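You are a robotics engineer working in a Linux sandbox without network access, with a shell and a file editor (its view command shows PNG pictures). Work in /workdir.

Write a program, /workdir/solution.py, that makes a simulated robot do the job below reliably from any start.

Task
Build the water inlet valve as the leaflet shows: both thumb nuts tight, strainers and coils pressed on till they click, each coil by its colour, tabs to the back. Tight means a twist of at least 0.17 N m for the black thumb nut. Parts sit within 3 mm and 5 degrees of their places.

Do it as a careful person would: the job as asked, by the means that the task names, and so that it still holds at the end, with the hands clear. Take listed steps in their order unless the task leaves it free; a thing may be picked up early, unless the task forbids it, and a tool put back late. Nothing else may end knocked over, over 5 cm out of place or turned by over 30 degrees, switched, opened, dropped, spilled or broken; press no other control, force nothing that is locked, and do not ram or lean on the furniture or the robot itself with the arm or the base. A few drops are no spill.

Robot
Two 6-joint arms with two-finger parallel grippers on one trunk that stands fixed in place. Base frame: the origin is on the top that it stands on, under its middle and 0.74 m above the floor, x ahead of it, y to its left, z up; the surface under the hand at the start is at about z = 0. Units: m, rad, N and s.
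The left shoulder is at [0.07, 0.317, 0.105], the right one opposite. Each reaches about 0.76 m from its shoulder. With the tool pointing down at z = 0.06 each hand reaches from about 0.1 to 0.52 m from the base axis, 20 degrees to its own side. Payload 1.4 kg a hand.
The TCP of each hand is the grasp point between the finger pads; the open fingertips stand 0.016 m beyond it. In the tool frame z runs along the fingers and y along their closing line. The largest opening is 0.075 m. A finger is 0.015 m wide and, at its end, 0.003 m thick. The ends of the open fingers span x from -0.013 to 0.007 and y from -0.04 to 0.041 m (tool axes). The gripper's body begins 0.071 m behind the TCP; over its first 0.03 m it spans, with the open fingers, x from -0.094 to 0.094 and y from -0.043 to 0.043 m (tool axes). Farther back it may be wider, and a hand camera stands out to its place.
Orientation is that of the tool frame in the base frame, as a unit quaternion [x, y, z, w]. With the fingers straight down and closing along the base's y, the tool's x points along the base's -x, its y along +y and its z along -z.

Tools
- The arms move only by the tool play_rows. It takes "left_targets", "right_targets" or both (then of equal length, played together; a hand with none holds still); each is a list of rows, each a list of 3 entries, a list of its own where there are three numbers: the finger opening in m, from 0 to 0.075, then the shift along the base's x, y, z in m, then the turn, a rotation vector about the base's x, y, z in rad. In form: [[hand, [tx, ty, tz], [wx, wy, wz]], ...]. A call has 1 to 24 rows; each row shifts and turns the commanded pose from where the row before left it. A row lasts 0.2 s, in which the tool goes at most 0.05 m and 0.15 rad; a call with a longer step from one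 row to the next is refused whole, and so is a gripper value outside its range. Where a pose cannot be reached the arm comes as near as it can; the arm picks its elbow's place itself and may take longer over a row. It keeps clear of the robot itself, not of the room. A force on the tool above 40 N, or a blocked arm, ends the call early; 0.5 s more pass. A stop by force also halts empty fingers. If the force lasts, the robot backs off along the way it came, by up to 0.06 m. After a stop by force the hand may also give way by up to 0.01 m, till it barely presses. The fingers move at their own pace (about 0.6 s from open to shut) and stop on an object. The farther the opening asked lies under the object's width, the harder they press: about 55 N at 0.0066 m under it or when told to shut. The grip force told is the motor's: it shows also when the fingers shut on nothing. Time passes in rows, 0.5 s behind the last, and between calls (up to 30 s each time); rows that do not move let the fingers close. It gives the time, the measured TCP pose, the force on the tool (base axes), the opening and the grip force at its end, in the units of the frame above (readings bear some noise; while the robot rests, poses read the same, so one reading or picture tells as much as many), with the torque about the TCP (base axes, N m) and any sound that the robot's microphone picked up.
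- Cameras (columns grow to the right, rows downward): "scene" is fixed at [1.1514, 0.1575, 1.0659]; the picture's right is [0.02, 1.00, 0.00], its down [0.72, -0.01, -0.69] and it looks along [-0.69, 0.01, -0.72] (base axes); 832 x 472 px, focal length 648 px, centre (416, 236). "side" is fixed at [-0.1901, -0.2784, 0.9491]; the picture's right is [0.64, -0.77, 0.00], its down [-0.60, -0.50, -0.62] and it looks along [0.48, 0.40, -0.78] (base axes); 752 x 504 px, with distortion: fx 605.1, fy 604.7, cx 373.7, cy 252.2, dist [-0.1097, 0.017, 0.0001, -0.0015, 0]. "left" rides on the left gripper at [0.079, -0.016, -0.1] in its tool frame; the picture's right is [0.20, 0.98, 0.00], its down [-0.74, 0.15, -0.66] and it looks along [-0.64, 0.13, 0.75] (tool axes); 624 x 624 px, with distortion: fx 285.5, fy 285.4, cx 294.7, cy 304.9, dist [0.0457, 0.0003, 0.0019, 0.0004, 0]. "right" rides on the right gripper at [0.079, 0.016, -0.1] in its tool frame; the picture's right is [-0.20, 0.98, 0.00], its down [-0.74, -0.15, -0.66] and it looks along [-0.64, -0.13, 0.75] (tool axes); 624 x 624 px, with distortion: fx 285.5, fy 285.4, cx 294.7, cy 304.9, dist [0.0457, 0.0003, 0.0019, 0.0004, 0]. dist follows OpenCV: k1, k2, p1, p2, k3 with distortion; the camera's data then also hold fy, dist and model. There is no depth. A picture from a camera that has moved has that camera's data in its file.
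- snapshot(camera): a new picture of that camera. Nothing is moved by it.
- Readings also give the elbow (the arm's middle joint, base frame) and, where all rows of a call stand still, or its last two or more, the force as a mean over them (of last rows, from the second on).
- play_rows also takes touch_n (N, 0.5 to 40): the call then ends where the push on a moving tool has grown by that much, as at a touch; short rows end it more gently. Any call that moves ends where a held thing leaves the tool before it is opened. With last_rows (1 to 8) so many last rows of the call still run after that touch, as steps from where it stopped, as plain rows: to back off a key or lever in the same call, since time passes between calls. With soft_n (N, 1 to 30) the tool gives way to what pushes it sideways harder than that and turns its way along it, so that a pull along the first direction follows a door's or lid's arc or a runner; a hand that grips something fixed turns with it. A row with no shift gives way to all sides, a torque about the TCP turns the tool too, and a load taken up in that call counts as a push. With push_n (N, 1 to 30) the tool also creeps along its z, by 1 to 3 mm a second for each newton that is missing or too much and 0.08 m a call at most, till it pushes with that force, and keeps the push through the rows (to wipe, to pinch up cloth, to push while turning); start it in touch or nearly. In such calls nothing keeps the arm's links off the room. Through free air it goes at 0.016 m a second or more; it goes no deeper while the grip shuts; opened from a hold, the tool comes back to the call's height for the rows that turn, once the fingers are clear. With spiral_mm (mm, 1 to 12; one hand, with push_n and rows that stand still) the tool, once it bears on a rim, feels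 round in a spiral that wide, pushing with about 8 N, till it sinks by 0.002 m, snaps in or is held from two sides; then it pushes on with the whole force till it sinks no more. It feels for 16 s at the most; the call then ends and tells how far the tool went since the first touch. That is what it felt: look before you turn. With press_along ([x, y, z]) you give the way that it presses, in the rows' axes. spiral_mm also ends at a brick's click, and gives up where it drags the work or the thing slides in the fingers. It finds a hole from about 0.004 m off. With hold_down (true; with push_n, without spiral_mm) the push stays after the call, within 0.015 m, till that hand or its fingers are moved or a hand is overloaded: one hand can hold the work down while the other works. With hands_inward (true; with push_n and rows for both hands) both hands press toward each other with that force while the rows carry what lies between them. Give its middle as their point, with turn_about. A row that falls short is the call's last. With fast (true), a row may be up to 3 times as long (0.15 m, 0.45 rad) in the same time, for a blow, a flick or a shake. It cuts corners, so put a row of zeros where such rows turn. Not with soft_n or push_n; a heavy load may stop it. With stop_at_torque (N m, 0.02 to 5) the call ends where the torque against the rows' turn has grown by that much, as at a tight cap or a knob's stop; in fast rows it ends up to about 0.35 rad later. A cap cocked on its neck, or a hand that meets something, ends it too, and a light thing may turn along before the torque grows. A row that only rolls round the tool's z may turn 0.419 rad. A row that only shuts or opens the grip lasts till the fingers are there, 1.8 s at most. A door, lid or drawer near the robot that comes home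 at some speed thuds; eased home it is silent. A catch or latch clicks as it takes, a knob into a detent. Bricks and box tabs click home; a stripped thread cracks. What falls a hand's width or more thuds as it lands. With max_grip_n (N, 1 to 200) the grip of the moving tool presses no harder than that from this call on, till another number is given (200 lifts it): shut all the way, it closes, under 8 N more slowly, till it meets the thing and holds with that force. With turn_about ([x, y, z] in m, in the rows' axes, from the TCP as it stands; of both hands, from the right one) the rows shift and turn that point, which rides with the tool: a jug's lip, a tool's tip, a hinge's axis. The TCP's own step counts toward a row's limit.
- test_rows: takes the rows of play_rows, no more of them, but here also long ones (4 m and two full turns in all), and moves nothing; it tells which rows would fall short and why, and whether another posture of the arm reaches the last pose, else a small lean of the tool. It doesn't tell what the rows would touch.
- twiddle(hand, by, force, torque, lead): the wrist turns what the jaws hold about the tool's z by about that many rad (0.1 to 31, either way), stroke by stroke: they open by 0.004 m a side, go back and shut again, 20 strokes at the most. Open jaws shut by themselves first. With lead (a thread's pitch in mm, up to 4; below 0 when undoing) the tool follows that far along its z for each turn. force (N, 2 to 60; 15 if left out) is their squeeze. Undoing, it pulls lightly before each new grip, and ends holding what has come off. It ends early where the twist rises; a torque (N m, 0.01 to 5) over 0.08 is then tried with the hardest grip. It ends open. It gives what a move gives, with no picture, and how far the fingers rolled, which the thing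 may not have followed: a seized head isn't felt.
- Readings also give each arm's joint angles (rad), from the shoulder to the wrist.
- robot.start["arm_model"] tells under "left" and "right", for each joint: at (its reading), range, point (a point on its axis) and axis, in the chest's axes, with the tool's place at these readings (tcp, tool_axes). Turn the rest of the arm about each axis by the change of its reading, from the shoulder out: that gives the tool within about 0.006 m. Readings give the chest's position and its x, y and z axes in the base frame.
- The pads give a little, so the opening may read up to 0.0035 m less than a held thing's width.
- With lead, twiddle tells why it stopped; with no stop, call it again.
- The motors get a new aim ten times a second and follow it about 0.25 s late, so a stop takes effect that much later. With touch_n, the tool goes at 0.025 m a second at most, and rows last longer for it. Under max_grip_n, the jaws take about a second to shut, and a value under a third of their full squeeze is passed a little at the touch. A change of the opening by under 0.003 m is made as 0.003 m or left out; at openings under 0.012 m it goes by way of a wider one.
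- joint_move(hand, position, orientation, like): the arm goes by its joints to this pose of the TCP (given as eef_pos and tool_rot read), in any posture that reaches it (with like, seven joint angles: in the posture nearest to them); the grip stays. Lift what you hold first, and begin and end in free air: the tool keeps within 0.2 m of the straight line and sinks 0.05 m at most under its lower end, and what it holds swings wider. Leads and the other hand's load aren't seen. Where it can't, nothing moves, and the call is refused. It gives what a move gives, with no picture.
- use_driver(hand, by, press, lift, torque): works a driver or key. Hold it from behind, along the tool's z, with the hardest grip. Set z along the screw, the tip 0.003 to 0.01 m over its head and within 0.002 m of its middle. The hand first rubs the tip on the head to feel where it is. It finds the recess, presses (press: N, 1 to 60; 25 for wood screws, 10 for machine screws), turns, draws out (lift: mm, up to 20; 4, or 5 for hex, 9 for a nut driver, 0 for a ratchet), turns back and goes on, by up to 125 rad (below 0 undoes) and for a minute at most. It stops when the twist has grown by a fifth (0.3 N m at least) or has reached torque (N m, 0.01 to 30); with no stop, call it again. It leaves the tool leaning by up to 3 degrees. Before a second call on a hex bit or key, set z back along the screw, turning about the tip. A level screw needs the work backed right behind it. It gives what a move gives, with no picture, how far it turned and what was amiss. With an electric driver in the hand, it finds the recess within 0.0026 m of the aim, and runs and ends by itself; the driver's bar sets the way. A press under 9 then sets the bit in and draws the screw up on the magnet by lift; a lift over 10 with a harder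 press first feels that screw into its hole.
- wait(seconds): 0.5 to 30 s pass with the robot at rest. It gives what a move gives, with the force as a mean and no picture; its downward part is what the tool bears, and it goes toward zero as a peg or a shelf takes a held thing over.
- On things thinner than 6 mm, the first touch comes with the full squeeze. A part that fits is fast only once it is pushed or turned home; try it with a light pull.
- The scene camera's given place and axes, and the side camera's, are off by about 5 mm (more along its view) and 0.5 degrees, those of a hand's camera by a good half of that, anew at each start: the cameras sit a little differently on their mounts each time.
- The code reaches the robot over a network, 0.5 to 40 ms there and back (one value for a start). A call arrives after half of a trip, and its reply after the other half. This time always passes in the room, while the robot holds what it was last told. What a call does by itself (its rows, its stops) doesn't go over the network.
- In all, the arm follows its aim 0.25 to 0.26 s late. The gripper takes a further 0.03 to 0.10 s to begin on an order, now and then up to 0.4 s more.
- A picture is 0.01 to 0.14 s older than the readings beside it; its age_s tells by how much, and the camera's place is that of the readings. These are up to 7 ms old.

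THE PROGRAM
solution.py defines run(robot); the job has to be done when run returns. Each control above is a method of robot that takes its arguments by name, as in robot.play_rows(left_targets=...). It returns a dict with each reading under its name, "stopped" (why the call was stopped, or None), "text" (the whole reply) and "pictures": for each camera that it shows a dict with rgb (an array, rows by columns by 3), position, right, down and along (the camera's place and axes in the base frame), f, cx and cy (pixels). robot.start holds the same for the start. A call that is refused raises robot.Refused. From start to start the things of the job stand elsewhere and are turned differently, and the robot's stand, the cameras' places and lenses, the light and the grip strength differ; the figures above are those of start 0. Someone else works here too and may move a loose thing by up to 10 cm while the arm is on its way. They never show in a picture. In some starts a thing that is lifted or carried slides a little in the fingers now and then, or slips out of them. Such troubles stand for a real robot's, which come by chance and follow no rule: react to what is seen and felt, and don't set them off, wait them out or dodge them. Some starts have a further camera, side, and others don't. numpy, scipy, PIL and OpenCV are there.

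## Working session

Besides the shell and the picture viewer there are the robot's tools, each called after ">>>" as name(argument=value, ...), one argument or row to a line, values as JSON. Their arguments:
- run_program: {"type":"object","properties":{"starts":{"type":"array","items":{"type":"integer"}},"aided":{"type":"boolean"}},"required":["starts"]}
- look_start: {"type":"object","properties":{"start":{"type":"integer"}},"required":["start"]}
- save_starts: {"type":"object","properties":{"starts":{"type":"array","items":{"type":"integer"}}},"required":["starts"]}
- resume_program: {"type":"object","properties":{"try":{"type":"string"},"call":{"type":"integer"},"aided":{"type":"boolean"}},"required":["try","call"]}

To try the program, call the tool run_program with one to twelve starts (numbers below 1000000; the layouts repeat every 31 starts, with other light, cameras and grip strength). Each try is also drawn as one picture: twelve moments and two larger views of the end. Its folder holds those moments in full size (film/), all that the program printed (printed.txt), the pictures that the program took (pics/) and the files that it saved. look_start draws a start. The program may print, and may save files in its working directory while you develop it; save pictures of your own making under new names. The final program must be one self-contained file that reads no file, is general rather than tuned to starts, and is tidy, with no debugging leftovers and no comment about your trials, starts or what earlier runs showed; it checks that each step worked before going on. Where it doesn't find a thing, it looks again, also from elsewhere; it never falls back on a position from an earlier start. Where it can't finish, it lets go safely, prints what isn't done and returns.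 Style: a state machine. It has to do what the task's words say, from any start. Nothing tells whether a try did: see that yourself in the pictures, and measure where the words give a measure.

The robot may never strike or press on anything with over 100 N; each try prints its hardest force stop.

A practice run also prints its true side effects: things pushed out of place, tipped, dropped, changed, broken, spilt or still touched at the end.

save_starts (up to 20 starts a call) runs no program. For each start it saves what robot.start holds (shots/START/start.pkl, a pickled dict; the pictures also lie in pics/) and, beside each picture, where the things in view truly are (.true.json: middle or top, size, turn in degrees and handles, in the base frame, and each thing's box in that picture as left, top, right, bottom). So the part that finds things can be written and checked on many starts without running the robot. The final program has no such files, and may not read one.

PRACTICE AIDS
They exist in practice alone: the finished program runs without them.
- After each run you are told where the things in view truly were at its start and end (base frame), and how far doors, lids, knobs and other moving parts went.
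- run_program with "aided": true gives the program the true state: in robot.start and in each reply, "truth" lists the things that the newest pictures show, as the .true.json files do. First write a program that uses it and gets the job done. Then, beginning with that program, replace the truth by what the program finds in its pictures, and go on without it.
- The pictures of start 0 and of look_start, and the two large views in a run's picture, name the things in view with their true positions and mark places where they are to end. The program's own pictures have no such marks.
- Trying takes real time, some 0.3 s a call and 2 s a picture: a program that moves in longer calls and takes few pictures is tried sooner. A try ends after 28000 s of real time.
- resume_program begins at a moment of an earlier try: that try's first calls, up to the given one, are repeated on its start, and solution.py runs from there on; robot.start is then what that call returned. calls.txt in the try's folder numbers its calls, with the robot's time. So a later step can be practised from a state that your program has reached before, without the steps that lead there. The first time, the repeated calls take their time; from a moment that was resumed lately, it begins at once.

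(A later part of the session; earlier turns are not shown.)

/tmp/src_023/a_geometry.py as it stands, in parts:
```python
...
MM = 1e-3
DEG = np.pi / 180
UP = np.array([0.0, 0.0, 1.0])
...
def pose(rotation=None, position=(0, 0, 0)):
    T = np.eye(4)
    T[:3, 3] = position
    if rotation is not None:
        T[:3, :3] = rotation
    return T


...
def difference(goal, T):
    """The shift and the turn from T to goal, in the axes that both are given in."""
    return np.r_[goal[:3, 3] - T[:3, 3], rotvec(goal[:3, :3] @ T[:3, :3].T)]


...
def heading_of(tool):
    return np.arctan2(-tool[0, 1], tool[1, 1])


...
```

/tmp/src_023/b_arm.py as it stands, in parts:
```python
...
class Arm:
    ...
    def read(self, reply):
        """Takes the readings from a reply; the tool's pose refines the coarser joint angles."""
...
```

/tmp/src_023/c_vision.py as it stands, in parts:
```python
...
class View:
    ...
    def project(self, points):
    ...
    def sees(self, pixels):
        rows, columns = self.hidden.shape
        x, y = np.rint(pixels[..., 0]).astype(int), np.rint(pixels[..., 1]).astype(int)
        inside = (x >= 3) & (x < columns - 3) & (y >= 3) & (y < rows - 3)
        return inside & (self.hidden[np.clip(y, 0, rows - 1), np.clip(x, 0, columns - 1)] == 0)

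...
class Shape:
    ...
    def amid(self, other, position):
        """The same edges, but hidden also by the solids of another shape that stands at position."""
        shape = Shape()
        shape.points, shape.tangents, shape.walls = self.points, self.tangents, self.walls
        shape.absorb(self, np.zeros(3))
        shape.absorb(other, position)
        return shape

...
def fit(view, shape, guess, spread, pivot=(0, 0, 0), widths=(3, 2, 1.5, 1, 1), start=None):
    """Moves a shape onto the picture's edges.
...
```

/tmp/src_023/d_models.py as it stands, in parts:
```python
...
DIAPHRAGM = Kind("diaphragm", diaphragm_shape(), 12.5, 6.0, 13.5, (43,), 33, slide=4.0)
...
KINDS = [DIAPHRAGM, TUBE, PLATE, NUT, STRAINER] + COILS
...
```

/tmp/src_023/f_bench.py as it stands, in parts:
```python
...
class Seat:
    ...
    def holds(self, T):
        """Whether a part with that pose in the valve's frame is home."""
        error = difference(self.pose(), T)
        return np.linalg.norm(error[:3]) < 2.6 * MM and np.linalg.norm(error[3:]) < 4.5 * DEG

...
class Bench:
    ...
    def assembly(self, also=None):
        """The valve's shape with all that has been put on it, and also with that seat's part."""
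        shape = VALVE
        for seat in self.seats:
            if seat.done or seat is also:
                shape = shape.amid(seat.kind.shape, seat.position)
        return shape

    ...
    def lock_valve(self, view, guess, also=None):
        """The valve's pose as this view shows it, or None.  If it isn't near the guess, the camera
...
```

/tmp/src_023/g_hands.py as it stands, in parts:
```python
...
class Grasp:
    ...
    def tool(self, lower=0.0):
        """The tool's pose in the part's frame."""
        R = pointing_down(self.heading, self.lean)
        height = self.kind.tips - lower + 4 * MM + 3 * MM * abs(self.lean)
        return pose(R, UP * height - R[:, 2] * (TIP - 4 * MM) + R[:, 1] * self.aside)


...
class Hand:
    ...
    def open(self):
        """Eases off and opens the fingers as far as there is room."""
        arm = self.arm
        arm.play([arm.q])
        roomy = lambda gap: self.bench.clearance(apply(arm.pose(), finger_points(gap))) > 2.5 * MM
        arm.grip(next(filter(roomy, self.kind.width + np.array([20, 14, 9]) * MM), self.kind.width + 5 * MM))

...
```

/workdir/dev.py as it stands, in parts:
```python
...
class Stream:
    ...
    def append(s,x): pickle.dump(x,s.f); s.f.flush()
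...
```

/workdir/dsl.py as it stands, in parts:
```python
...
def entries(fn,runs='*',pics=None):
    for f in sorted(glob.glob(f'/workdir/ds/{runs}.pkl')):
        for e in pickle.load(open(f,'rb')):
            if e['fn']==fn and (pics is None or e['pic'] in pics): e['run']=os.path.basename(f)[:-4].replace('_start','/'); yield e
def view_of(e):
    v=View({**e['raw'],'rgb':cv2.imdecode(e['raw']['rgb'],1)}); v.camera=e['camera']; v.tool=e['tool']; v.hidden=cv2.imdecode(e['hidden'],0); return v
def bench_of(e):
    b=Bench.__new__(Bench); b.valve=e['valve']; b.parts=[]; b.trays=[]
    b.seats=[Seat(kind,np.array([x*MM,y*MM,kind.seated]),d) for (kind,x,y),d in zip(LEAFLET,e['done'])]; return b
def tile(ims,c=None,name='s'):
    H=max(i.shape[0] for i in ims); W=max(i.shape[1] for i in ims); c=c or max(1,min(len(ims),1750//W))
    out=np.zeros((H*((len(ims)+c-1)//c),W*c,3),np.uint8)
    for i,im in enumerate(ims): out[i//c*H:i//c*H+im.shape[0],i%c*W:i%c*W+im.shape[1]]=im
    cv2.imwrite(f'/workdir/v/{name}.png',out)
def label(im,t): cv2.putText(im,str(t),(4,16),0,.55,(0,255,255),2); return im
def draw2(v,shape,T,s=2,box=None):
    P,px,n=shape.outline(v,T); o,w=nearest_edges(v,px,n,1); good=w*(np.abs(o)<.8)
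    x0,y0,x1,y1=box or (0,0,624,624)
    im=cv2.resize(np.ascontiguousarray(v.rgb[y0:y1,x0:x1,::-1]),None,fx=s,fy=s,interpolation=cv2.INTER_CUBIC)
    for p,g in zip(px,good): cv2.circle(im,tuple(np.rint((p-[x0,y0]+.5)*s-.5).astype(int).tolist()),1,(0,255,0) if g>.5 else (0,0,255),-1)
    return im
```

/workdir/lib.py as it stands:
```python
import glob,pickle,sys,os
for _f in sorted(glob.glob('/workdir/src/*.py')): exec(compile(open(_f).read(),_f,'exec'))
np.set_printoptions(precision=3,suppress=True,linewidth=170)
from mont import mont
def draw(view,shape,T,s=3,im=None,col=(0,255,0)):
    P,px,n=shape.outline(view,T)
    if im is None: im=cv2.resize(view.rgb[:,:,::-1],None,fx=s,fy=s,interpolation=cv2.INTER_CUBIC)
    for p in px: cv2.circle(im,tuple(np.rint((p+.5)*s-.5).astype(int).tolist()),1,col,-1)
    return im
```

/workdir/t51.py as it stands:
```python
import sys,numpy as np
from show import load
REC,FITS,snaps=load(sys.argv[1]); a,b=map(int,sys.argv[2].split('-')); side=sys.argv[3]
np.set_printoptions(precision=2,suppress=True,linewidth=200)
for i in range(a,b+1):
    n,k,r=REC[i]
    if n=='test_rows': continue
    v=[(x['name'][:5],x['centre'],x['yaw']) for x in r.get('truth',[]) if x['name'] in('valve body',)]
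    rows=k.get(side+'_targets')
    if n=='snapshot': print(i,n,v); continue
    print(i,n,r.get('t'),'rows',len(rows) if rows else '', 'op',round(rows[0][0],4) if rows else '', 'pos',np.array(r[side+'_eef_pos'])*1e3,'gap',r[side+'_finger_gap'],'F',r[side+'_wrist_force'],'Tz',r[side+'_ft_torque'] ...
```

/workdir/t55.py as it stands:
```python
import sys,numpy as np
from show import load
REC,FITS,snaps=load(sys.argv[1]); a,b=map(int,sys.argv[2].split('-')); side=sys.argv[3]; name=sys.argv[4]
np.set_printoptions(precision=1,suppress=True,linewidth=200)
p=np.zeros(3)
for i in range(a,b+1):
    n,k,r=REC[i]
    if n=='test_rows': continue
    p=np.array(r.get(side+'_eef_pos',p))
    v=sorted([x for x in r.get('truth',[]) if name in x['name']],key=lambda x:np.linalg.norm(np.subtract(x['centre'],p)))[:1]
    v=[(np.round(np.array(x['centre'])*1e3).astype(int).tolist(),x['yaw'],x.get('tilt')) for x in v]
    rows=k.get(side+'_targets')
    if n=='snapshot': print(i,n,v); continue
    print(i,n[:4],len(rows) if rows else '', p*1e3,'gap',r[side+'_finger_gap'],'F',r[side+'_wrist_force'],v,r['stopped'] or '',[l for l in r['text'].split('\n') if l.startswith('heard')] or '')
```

View /workdir/v/s.png

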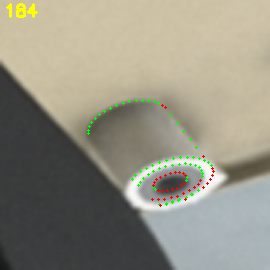

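```bash
cd /workdir && cat > t62.py <<'E'
exec(open('/workdir/dsl.py').read())
E=list(entries('find_parts','023_start62'))
for e in (E[0],E[-6],E[-5]):
  print('--',e['pic'],[KINDS[k].name for k,T in e['result']][:4])
  for w in e['views']:
    v=view_of(w); P=np.array([.263,-.183,.015])
    if w['side']=='right': print(w['pic'],np.round(v.tool[:3,3]*1e3),round(heading_of(v.tool)/DEG),'tilt',round(np.arccos(-v.tool[2,2])/DEG),v.project(P).round(),v.sees(v.project(P)))
E
python t62.py; python t51.py 023_start62 1277-1292 right | cut -c1-150; grep -n "^   \[1[23][0-9][0-9]" runs/023_start62/log.txt | cut -c1-200 | head
```

```text
-- 33 ['diaphragm', 'thumb nut', 'diaphragm', 'strainer']
12 [  64. -490.  149.] -15 tilt 5 [888. 236.] False
13 [ 119. -622.  180.] -117 tilt 11 [-373. -360.] False
14 [ 167. -617.  178.] -34 tilt 12 [ 965. -362.] False
15 [ 148. -468.  150.] 12 tilt 6 [652. 321.] False
16 [ 329. -486.  180.] 3 tilt 11 [ 965. -362.] False
17 [ 233. -379.  150.] -99 tilt 6 [  83. -291.] False
18 [ 381. -236.  179.] 11 tilt 11 [ 392. -284.] False
19 [ 237. -233.  150.] 95 tilt 6 [288. 250.] True
20 [ 224. -206.  151.] 105 tilt 6 [262. 214.] True
21 [ 163. -141.  149.] 132 tilt 6 [190.  19.] True
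22 [ 164. -138.  154.] -17 tilt 5 [288. 309.] True
23 [192.   0. 179.] 103 tilt 11 [-273. -341.] False
-- 177 ['blue coil']
175 [ 370. -343.  180.] -6 tilt 10 [ 638. -307.] False
176 [ 332. -143.  179.] 31 tilt 11 [256. -20.] False
177 [224. -30. 178.] 57 tilt 11 [ 18. -41.] False
-- 192 ['blue coil']
186 [ 101. -633.  180.] -81 tilt 12 [ 965. -362.] False
187 [ 247. -577.  176.] -53 tilt 11 [ 965. -362.] False
188 [ 343. -453.  177.] -26 tilt 11 [ 965. -362.] False
189 [ 381. -299.  180.] 2 tilt 12 [ 538. -295.] False
190 [ 372. -247.  178.] 11 tilt 11 [ 420. -133.] False
191 [ 335. -147.  180.] 29 tilt 12 [260. -26.] False
192 [229. -32. 179.] 57 tilt 12 [ 26. -49.] False
1277 joint_move 1903.6 rows  op  pos [ 262.6 -214.8   30.1] gap 0.0369 F [0.2, 0.1, -0.1] Tz 0.02 J6 2.023 [('valve', [0.334, 0.183, 0.033], -162.0)] 
1278 play_rows 1906.1 rows 10 op 0.037 pos [ 263.  -215.    65.7] gap 0.0369 F [0.8, 0.7, -1.1] Tz -0.04 J6 2.019 [('valve', [0.334, 0.183, 0.033], -1
1282 joint_move 1907.3 rows  op  pos [ 263.  -214.9   65.8] gap 0.0369 F [-1.0, -0.1, -0.4] Tz -0.03 J6 2.021 [('valve', [0.334, 0.183, 0.033], -162.0
1283 play_rows 1912.7 rows 24 op 0.075 pos [ 361.6 -341.1  182.8] gap 0.075 F [-3.9, 0.3, -2.6] Tz -0.03 J6 -0.049 [('valve', [0.334, 0.183, 0.033], -
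1284 play_rows 1913.6 rows 2 op 0.075 pos [ 361.8 -341.   182.8] gap 0.075 F [-2.5, 0.9, -1.7] Tz -0.05 J6 -0.049 [('valve', [0.334, 0.183, 0.033], -1
1285 snapshot [('valve', [0.334, 0.183, 0.033], -162.0)]
1286 joint_move 1914.4 rows  op  pos [ 361.7 -340.8  182.7] gap 0.075 F [-0.2, 0.5, -1.2] Tz -0.04 J6 -0.049 [('valve', [0.334, 0.183, 0.033], -162.0)
1287 play_rows 1918.4 rows 17 op 0.075 pos [ 330.4 -150.9  181.4] gap 0.075 F [-2.6, -0.6, -2.7] Tz 0.06 J6 -0.066 [('valve', [0.334, 0.183, 0.033], -
1288 snapshot [('valve', [0.334, 0.183, 0.033], -162.0)]
1289 joint_move 1919.2 rows  op  pos [ 330.3 -150.9  181.3] gap 0.075 F [0.1, 0.2, -1.0] Tz 0.0 J6 -0.066 [('valve', [0.334, 0.183, 0.033], -162.0)] 
1290 play_rows 1922.3 rows 13 op 0.075 pos [230.5 -42.9 181.2] gap 0.075 F [-2.1, -3.7, -4.3] Tz -0.02 J6 -0.047 [('valve', [0.334, 0.183, 0.033], -16
1291 snapshot [('valve', [0.334, 0.183, 0.033], -162.0)]
1292 joint_move 1925.5 rows  op  pos [230.5 -43.  181.2] gap 0.075 F [-0.1, -0.8, 0.1] Tz 0.01 J6 -0.047 [('valve', [0.334, 0.183, 0.033], -162.0)] 
489:   [1209 t=1828.2] play_rows {} None ['heard: snap']
519:   [1249 t=1872.6] play_rows {} None ['heard: snap']
527:   [1274 t=1901.1] play_rows {} None ['right hand out of reach, approached as far as the arm can: row 8 (row 8: joint 6 at its end (1 is at the shoulder); short by 0.003 m and 0.14 rad)']
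```

```bash
cd /workdir && for s in 71 35 73 62; do grep -B2 "is not home" runs/023_start$s/log.txt | cut -c1-110; done; grep -B4 "did not get round" runs/023_start33/log.txt | cut -c1-160; python t55.py 023_start33 312-326 right tube | cut -c1-120 | sed -n '1,5p;14,20p'; grep -h INSEAT runs/023*/log.txt | awk '{print}' | python -c "
import sys,re,numpy as np
A=np.array([[float(x) for x in re.findall(r'-?\d+\.\d*',l)] for l in sys.stdin if 'None' not in l]); print(len(A),np.percentile(np.linalg.norm(A[:,:3],axis=1),[50,90,95,100]),np.percentile(np.linalg.norm(A[:,3:],axis=1),[50,90,95,100]))"; cat > t63.py <<'E'
exec(open('/workdir/dsl.py').read())
ims=[]
for e in entries('in_seat'):
    b=bench_of(e); s=b.seats[e['seat']]
    if s.kind is DIAPHRAGM and 'result' in e and (e['result'] is None or not s.holds(e['result'])):
        v=view_of(e); V=b.lock_valve(v,b.valve,s); sh=s.kind.shape.amid(b.assembly(),-s.position); P=V@s.pose()
        f=fit(v,sh,P,[1.5*DEG]*2+[1e-4,MM,MM,2*MM],widths=(3,2,2,1.5,1,1)); c=v.project(P[:3,3]+UP*.006).astype(int)
        ims.append(label(draw2(v,sh,f.pose,5,(c[0]-40,c[1]-40,c[0]+40,c[1]+40)),f"{e['run']} {e['pic']} q{f.quality:.2f}")); print(difference(f.pose,P)*[1e3,1e3,1e3,57,57,57])
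tile(ims)
E
python t63.py
```

```text
 INSEAT 37 [ 0.02 -1.99  6.73] [-26.42   2.83  -0.55]
   truth diaphragm [-45.53  14.42  40.  ] yaw -330 tilt 0
SETBACK in check: the diaphragm at -46 mm is not home [call 176 pic 37] 
 INSEAT 37 [-0.32  0.84  8.49] [-1.48 -0.11  0.11]
   truth diaphragm [-46.95  14.15  40.  ] yaw 151 tilt 0
SETBACK in check: the diaphragm at -46 mm is not home [call 163 pic 37] 
 INSEAT 40 [-0.33  0.8   8.59] [-3.02  0.44  0.46]
   truth diaphragm [-47.2   14.45  40.  ] yaw 151 tilt 0
SETBACK in check: the diaphragm at -46 mm is not home [call 178 pic 40] 
 INSEAT 49 [ 0.07 -0.86  8.26] [ 0.15  1.81 -0.09]
   truth diaphragm [ 0.21 13.6  40.  ] yaw 331 tilt 0
SETBACK in check: the diaphragm at +0 mm is not home [call 242 pic 49] 
===== guide tube at -46 mm call 306 t 438.2 wall 457 right part [287.6  139.16   2.83] heading 180 lean 0 cost 0.80 place None
   fit#61 guide tube q=0.65 n=120 at [285.6  136.47   2.78] tilt 0.5 moved [-0.27  0.08 -0.04] [ 0.52 -0.07 -0.  ]
   fit#62 guide tube q=0.63 n=119 at [285.98 135.92   3.26] tilt 0.4 moved [ 0.47 -0.06  0.48] [-0.12 -0.03  0.  ]
   settle False calls=14 from [ 0.12  2.8  -6.83] [-0.22  0.13  0.26] to [0.28 1.53 3.22] [0.62 0.05 0.06]
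SETBACK in take: the fingers did not get round the guide tube [call 326 pic 62] 
312 snapshot [([276, 140, 27], -90.0, 0)]
313 play 3 [278.6 128.8  44.5] gap 0.0323 F [2.4, 4.1, 1.3] [([276, 140, 27], -90.0, 0)]  
314 play 3 [278.6 128.5  44.2] gap 0.0323 F [-1.0, -2.9, -0.6] [([276, 140, 27], -90.0, 0)]  
315 play 3 [278.8 127.7  40.5] gap 0.0323 F [0.6, 1.5, 0.2] [([276, 140, 27], -90.0, 0)]  
316 play 3 [280.2 129.8  41.6] gap 0.0323 F [1.1, 4.5, 1.5] [([276, 140, 27], -90.0, 0)]  
325 play 3 [279.2 126.5  38.9] gap 0.0323 F [-3.0, -7.3, -2.3] [([276, 140, 27], -90.0, 0)]  
326 play 3 [279.3 126.7  39.1] gap 0.0323 F [0.4, 2.1, -0.9] [([276, 140, 27], -90.0, 0)]  
89 [0.90994505 2.13777188 6.21361529 8.63348134] [ 0.64536811  1.17591345  1.56855968 26.57682825]
[-0.319  0.262  0.753 -0.311  0.605  0.006]
[-0.285  0.436  0.508  0.472  0.604 -0.   ]
[-0.199  0.01   0.053  0.59  -0.076 -0.011]
[-0.308  0.156  0.61   0.485  0.002 -0.002]
```

View /workdir/v/s.png

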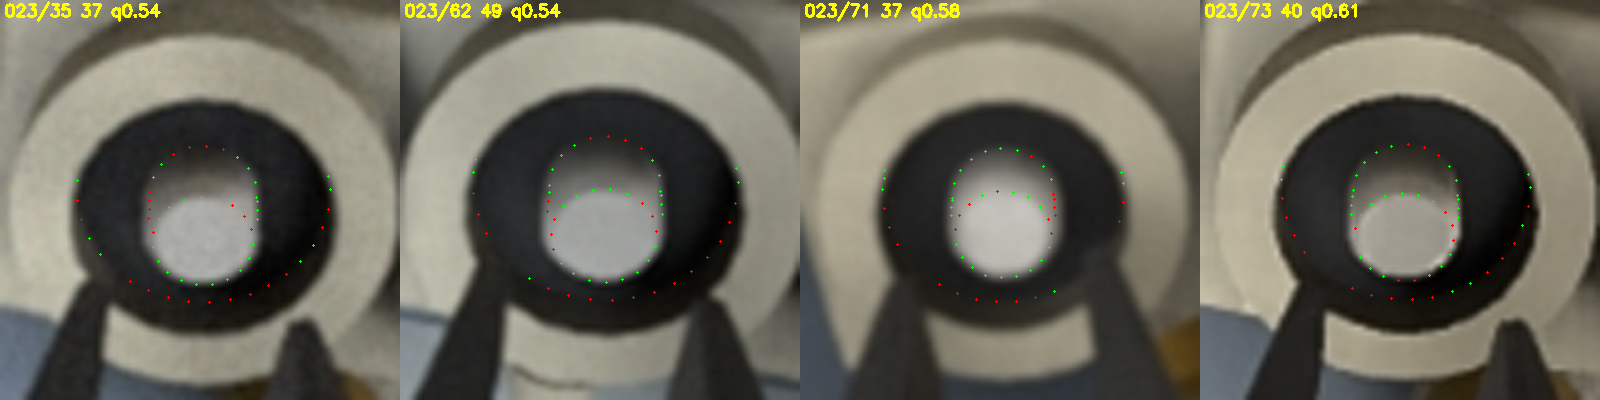

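```bash
cd /workdir; wc -l src/*.py dev.py; cat src/a_geometry.py src/b_arm.py
```

```text
   96 src/a_geometry.py
  276 src/b_arm.py
  272 src/c_vision.py
  195 src/d_models.py
  149 src/e_search.py
  309 src/f_bench.py
  471 src/g_hands.py
  214 src/h_job.py
  106 dev.py
 2088 total
"""Builds the water inlet valve: diaphragms, guide tubes, clamp plate, nuts, strainers, coils.

Things are found in the hand cameras' pictures by fitting outline models.  The arm nearer to the
valve builds; the other one hands over what lies beyond its reach by setting it down between them.
Lengths are metres, except in the shape models, which are written in millimetres.
"""
from copy import copy
from dataclasses import dataclass, field
from functools import lru_cache
from itertools import product

import cv2
import numpy as np
from scipy.optimize import least_squares
from scipy.spatial.transform import Rotation

MM = 1e-3
DEG = np.pi / 180
UP = np.array([0.0, 0.0, 1.0])


class Setback(Exception):
    """A step did not work; the job goes back to looking at how things stand."""


# ---------------------------------------------------------------------------------- geometry

def rot(vector):
    return cv2.Rodrigues(np.array(vector, float))[0]


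def rotvec(matrix):
    return Rotation.from_matrix(matrix).as_rotvec()


def pose(rotation=None, position=(0, 0, 0)):
    T = np.eye(4)
    T[:3, 3] = position
    if rotation is not None:
        T[:3, :3] = rotation
    return T


def standing(position, yaw=0.0):
    """The pose of an upright thing."""
    return pose(rot(UP * yaw), position)


def inv(T):
    return pose(T[:3, :3].T, -T[:3, :3].T @ T[:3, 3])


def apply(T, points):
    return np.asarray(points) @ T[:3, :3].T + T[:3, 3]


def stepped(T, x):
    """T after a turn x[:3] and a shift x[3:], both in its own axes."""
    return T @ pose(rot(x[:3]), x[3:])


def shifted(T, shift):
    return pose(T[:3, :3], T[:3, 3] + shift)


def difference(goal, T):
    """The shift and the turn from T to goal, in the axes that both are given in."""
    return np.r_[goal[:3, 3] - T[:3, 3], rotvec(goal[:3, :3] @ T[:3, :3].T)]


def yaw_of(T):
    return np.arctan2(T[1, 0] - T[0, 1], T[0, 0] + T[1, 1])


def heading_of(tool):
    return np.arctan2(-tool[0, 1], tool[1, 1])


def tilt_of(T):
    return np.arccos(np.clip(T[2, 2], -1, 1))


def wrap(angle):
    return (angle + np.pi) % (2 * np.pi) - np.pi


def apart(a, b):
    """The distance between two points as seen from above."""
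    return float(np.hypot(a[0] - b[0], a[1] - b[1]))


def pointing_down(heading, lean=0.0):
    """Tool axes with the camera looking toward heading and the fingertips leaning that way."""
    return rot(UP * heading) @ rot([0, -lean, 0]) @ np.diag([-1.0, 1.0, -1.0])


# -------------------------------------------------------------------------------------- arms

class Chain:
    """Kinematics of one arm, from the robot's own description of it."""

    JOINTS = [0, 1, 3, 4, 5, 6]
    MASSES = (1.5, 1.0, 0.5, 1.0)  # upper arm, forearm, wrist, gripper

    def __init__(self, start, side):
        model = start["arm_model"][side]
        chest = UP * start["chest position"][2]
        self.rest = np.array(model["at"])[self.JOINTS]
        self.low, self.high = np.array(model["range"])[self.JOINTS].T
        self.points = np.array(model["point"])[self.JOINTS] + chest
        self.axes = np.array(model["axis"])[self.JOINTS]
        self.axes /= np.linalg.norm(self.axes, axis=1)[:, None]
        tool_axes = Rotation.from_matrix(np.transpose(model["tool_axes"])).as_matrix()
        self.tool = pose(tool_axes, model["tcp"] + chest)

    def frames(self, q):
        """The tool's pose, the joints' axes and a point on each of them."""
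        R, t, axes, points = np.eye(3), np.zeros(3), [], []
        for axis, point, angle in zip(self.axes, self.points, q - self.rest):
            axes.append(R @ axis)
            points.append(R @ point + t)
            R = R @ rot(axis * angle)
            t = points[-1] - R @ point
        return pose(R, t) @ self.tool, np.array(axes), np.array(points)

    def pose(self, q):
        return self.frames(q)[0]

    def jacobian(self, q):
        T, axes, points = self.frames(q)
        return T, np.vstack([np.cross(axes, T[:3, 3] - points).T, axes.T])

    def gravity(self, q):
        """The torque of the arm's own weight about each joint."""
        T, axes, p = self.frames(q)
        centres = np.array([p[1] + p[2], p[2] + p[3], 2 * p[4], p[5] + T[:3, 3]]) / 2
        carried = np.array([1, 2, 3, 5]) >= np.arange(6)[:, None]
        levers = ((centres - p[:, None]) * (carried * self.MASSES)[..., None]).sum(1)
        return (axes * np.cross(levers, -9.81 * UP)).sum(1)

    def solve(self, goal, q):
        """The joint angles near q that reach goal, whatever their limits; None if there are none."""
        weight = np.array([1, 1, 1, 0.2, 0.2, 0.2])
        for _ in range(30):
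            T, J = self.jacobian(q)
            error, J = weight * difference(goal, T), weight[:, None] * J
            if np.linalg.norm(error) < 2e-5:
                return q
            change = np.linalg.solve(J.T @ J + 1e-5 * np.eye(6), J.T @ error)
            q = q + change * min(1.0, 0.5 / np.abs(change).max())
        return None

    def margin(self, q):
        return min((q - self.low).min(), (self.high - q).min())


class Arm:
    """One arm: its calibration, its readings and the joint angles that it was last told."""

    STIFFNESS = np.array([80.0, 80.0, 80.0, 10.0, 10.0, 10.0])   # N m per rad
    FRICTION = np.array([0.4, 0.95, 0.95, 0.7, 0.75, 0.6]) * DEG  # how far a joint trails its aim
    PLAY = np.array([0.2, 0.0, 0.0, 0.0, 0.08, 0.08]) * DEG       # gear play, to either side
    FLEX = np.array([0.0, 0.07, 0.07, 0.22, 0.1, 0.0]) * DEG      # unread bending per N m

    def __init__(self, robot, side):
        self.robot, self.side = robot, side
        self.chain = Chain(robot.start, side)
        self.offset = np.zeros(6)
        self.stand = np.eye(4)
        self.mount = self.fingers_mount = np.eye(4)
        self.kick = 1.25 * np.tile(self.FRICTION, (2, 1))
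        self.link, self.clicks = None, 0
        self.read(robot.start)
        self.aim = self.q
        self.opening = min(self.gap, 0.075)

    # Readings and calibration.

    def read(self, reply):
        """Takes the readings from a reply; the tool's pose refines the coarser joint angles."""
        value = lambda name: np.array(reply[f"{self.side}_{name}"], float)
        self.gap, self.force, self.torque = float(value("finger_gap")), value("wrist_force"), value("ft_torque")
        self.clicks += any(line.startswith("heard") and ("snap" in line or "click" in line)
                           for line in reply.get("text", "").splitlines())
        self.read_pose = pose(Rotation.from_quat(value("tool_rot")).as_matrix(), value("eef_pos"))
        q = value("joint angles")[Chain.JOINTS]
        T, J = self.chain.jacobian(q)
        weight = np.array([10, 10, 10, 1, 1, 1])
        self.q = q + np.linalg.lstsq(np.vstack([weight[:, None] * J, np.eye(6)]),
                                     np.r_[weight * difference(self.read_pose, T), np.zeros(6)],
                                     rcond=None)[0]
        link = self.q if self.link is None else self.link
        self.link = np.clip(link, self.q - self.PLAY, self.q + self.PLAY)

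    def bend(self, q):
        return self.offset + self.FLEX * self.chain.gravity(q)

    def pose(self, q=None):
        """Where the tool truly is, now or at the readings q."""
        q = self.link if q is None else q
        return self.stand @ self.chain.pose(q + self.bend(q))

    @property
    def base(self):
        return apply(self.stand, self.chain.points[0]) * [1, 1, 0]

    def azimuth(self, point):
        return np.arctan2(point[1] - self.base[1], point[0] - self.base[0])

    def outward(self, point):
        return rot(UP * self.azimuth(point))[:, 0]

    def joints_for(self, goal, near=None):
        """The readings at which the tool truly has this pose, or None."""
        if near is None:
            azimuth = self.azimuth(goal[:3, 3])
            first, last = np.sign(self.chain.axes[[0, 5], 2])
            near = np.array([first * azimuth, 0.44, 1.27, 1.3, 1.57, last * wrap(heading_of(goal) - azimuth)])
        q = self.chain.solve(inv(self.stand) @ goal, near)
        return None if q is None else q - self.bend(q)

    def reaching(self, goal, near=None):
        """Like joints_for, but the tool leans outward as far as the wrist's limit demands."""
        axis = np.cross(self.outward(goal[:3, 3]), UP)
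        for _ in range(16):
            near = self.joints_for(goal, near)
            excess = 0.15 if near is None else near[3] - self.chain.high[3] + 0.07
            if excess < 0.01:
                return near
            if near is not None:
                wrist = self.chain.frames(near)[1][3]
                axis = wrist * np.sign(wrist @ axis)
            goal = pose(rot(axis * 0.7 * excess) @ goal[:3, :3], goal[:3, 3])
        raise Setback("a pose is out of the arm's reach")

    # Paths: lists of joint angles, one for each row.

    def leg(self, a, b, floor=None, pace=1.0):
        """From a to b with a soft start and stop: straight, or round the base and above floor."""
        start, end = self.pose(a), self.pose(b)
        middle = self.pose((a + b) / 2)
        halves = np.array([difference(middle, start), difference(end, middle)])
        length, turn = (np.linalg.norm(halves[:, k:k + 3], axis=1).sum() for k in (0, 3))
        if length < 0.5 * MM and turn < 0.2 * DEG:
            return [b]
        count = int(np.ceil(max(length / 0.04, turn / 0.125) / pace)) + 2
        speed = np.minimum(np.minimum(np.arange(count), np.arange(count)[::-1]) * 0.35 + 0.3, 1)
        path = []
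        for share in np.cumsum(speed)[:-1] / speed.sum():
            q = a + (b - a) * share
            T = self.pose(q)
            if floor is None:
                T[:3, 3] = start[:3, 3] + (end[:3, 3] - start[:3, 3]) * share
            else:
                T[2, 3] = max(T[2, 3], floor)
            path.append(self.reaching(T, q))
        return path + [b]

    def above(self, q, height):
        """The posture over q at that height, or a little farther out if q is close to the base."""
        T = self.pose(q)
        outward = self.outward(T[:3, 3]) * max(0.0, 0.15 - apart(T[:3, 3], self.base))
        return self.reaching(shifted(T, outward + UP * max(0.0, height - T[2, 3])), q)

    def route(self, a, b, height):
        """From a up to height, across, and down to b."""
        over_a, over_b = self.above(a, height), self.above(b, height)
        return self.leg(a, over_a) + self.leg(over_a, over_b, height) + self.leg(over_b, b)

    def rows(self, path, opening):
        """The rows that lead along a path; steps too long for one row are split."""
        rows, last = [], self.chain.pose(self.aim)
        for q in path:
            T = self.chain.pose(q)
            step, last = difference(T, last), T
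            count = int(max(np.linalg.norm(step[:3]) / 0.049, np.linalg.norm(step[3:]) / 0.148)) + 1
            rows += [[opening, (step[:3] / count).tolist(), (step[3:] / count).tolist()]] * count
        return rows

    def allows(self, path, opening):
        """Whether the robot would follow the path without meeting its limits or itself."""
        sparse = path[::-(len(path) // 24 + 1)][::-1]
        poses = [self.chain.pose(q) for q in [self.aim] + sparse]
        steps = [difference(b, a) for a, b in zip(poses, poses[1:])]
        rows = [[opening, step[:3].tolist(), step[3:].tolist()] for step in steps]
        return "fall short" not in self.robot.test_rows(**{self.side + "_targets": rows})["text"]

    # Motion.

    def play(self, path, **options):
        """Plays a path and tells whether all of it was played."""
        rows = self.rows(path, self.opening)
        for first in range(0, len(rows), 24):
            reply = self.robot.play_rows(**{self.side + "_targets": rows[first:first + 24]}, **options)
            self.read(reply)
            if reply["stopped"] or "out of reach" in reply["text"]:
                self.aim = self.q
                return False
        self.aim = path[-1]
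        return True

    def anchor(self):
        """Makes the arm's aim known again by telling it to go where it is; needs free air."""
        q, T = self.q, self.chain.pose(self.q)
        try:
            self.read(self.robot.joint_move(hand=self.side, position=T[:3, 3].tolist(),
                                            orientation=Rotation.from_matrix(T[:3, :3]).as_quat().tolist(),
                                            like=np.insert(q, 2, 0.0).tolist()))
            self.aim = q
        except self.robot.Refused:
            pass

    def follow(self, path, still=0):
        """Plays a path with each joint's aim ahead of it by its friction, and ends at rest."""
        led, lead, last = [], np.zeros(6), self.q
        for q in path:
            lead = np.clip(lead + 8 * (q - last), -self.FRICTION, self.FRICTION)
            led.append(np.clip(q + 0.85 * lead, self.chain.low + 0.005, self.chain.high - 0.005))
            last = q
        return self.play(led + [led[-1]] + [path[-1]] * (1 + still))

    def line(self, goal, pace=0.5, still=0):
        return self.follow(self.leg(self.q, self.reaching(goal, self.q), pace=pace), still)

    def rise(self, height, pace=0.5):
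        return self.line(shifted(self.pose(), UP * height), pace, still=2)

    def nudge(self, change):
        """Moves joints by fractions of a degree, with a short kick over their friction."""
        way, joints = (change > 0).astype(int), np.arange(6)
        start = self.q
        kicked = start + np.sign(change) * self.kick[way, joints] + 1.1 * change
        if not self.play([kicked, kicked, start + change]):
            return False
        missing = np.abs(change) - np.sign(change) * (self.q - start)
        learnt = self.kick[way, joints] + np.where(change, np.clip(0.6 * missing, -0.2 * DEG, 0.2 * DEG), 0)
        self.kick[way, joints] = np.clip(learnt, 0.4 * self.FRICTION, 2.5 * self.FRICTION)
        return True

    def settle(self, goal, across=0.8 * MM, upward=0.8 * MM, turn=1.0 * DEG, yaw=None, tries=14):
        """Brings the tool to goal within the tolerances; the wrist takes up the last errors."""
        yaw = yaw or turn
        for _ in range(tries):
            error = difference(goal, self.pose())
            J = self.chain.jacobian(self.link + self.offset)[1]
            size = error / [across, across, upward, turn, turn, yaw]
            if max(np.hypot(*size[:2]), abs(size[2]), np.hypot(*size[3:5]), abs(size[5])) < 1:
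                return True
            full = np.linalg.solve(J, error)
            moving = np.abs(full) > 0.4 * turn
            moving[1] |= abs(size[2]) > 0.8 or moving[2]
            moving[3:5] = True
            moving[5] |= abs(size[5]) > 0.8 or moving[0]
            weight = 1 / np.array([across, across, upward, 2 * turn, 2 * turn, yaw])
            change = np.zeros(6)
            change[moving] = np.linalg.lstsq(weight[:, None] * J[:, moving], weight * error, rcond=None)[0]
            change[np.linalg.norm(weight[:, None] * J * change, axis=0) < 0.45] = 0
            change += np.where(change, np.sign(change) * self.PLAY + self.link - self.q, 0)
            if not change.any() or not self.nudge(change):
                break
        return False

    def bearing(self, q, force):
        """The aim at which the tool, held at the readings q, presses down with force beyond its friction."""
        lever = self.chain.jacobian(q + self.offset)[1][2]
        return q - lever * force / self.STIFFNESS - 0.85 * self.FRICTION * np.sign(lever) * [0, 1, 1, 0, 0, 0]

    def grip(self, opening, **options):
        self.opening = float(np.clip(opening, 0.0, 0.075))
        return self.play([self.aim], **options)
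```

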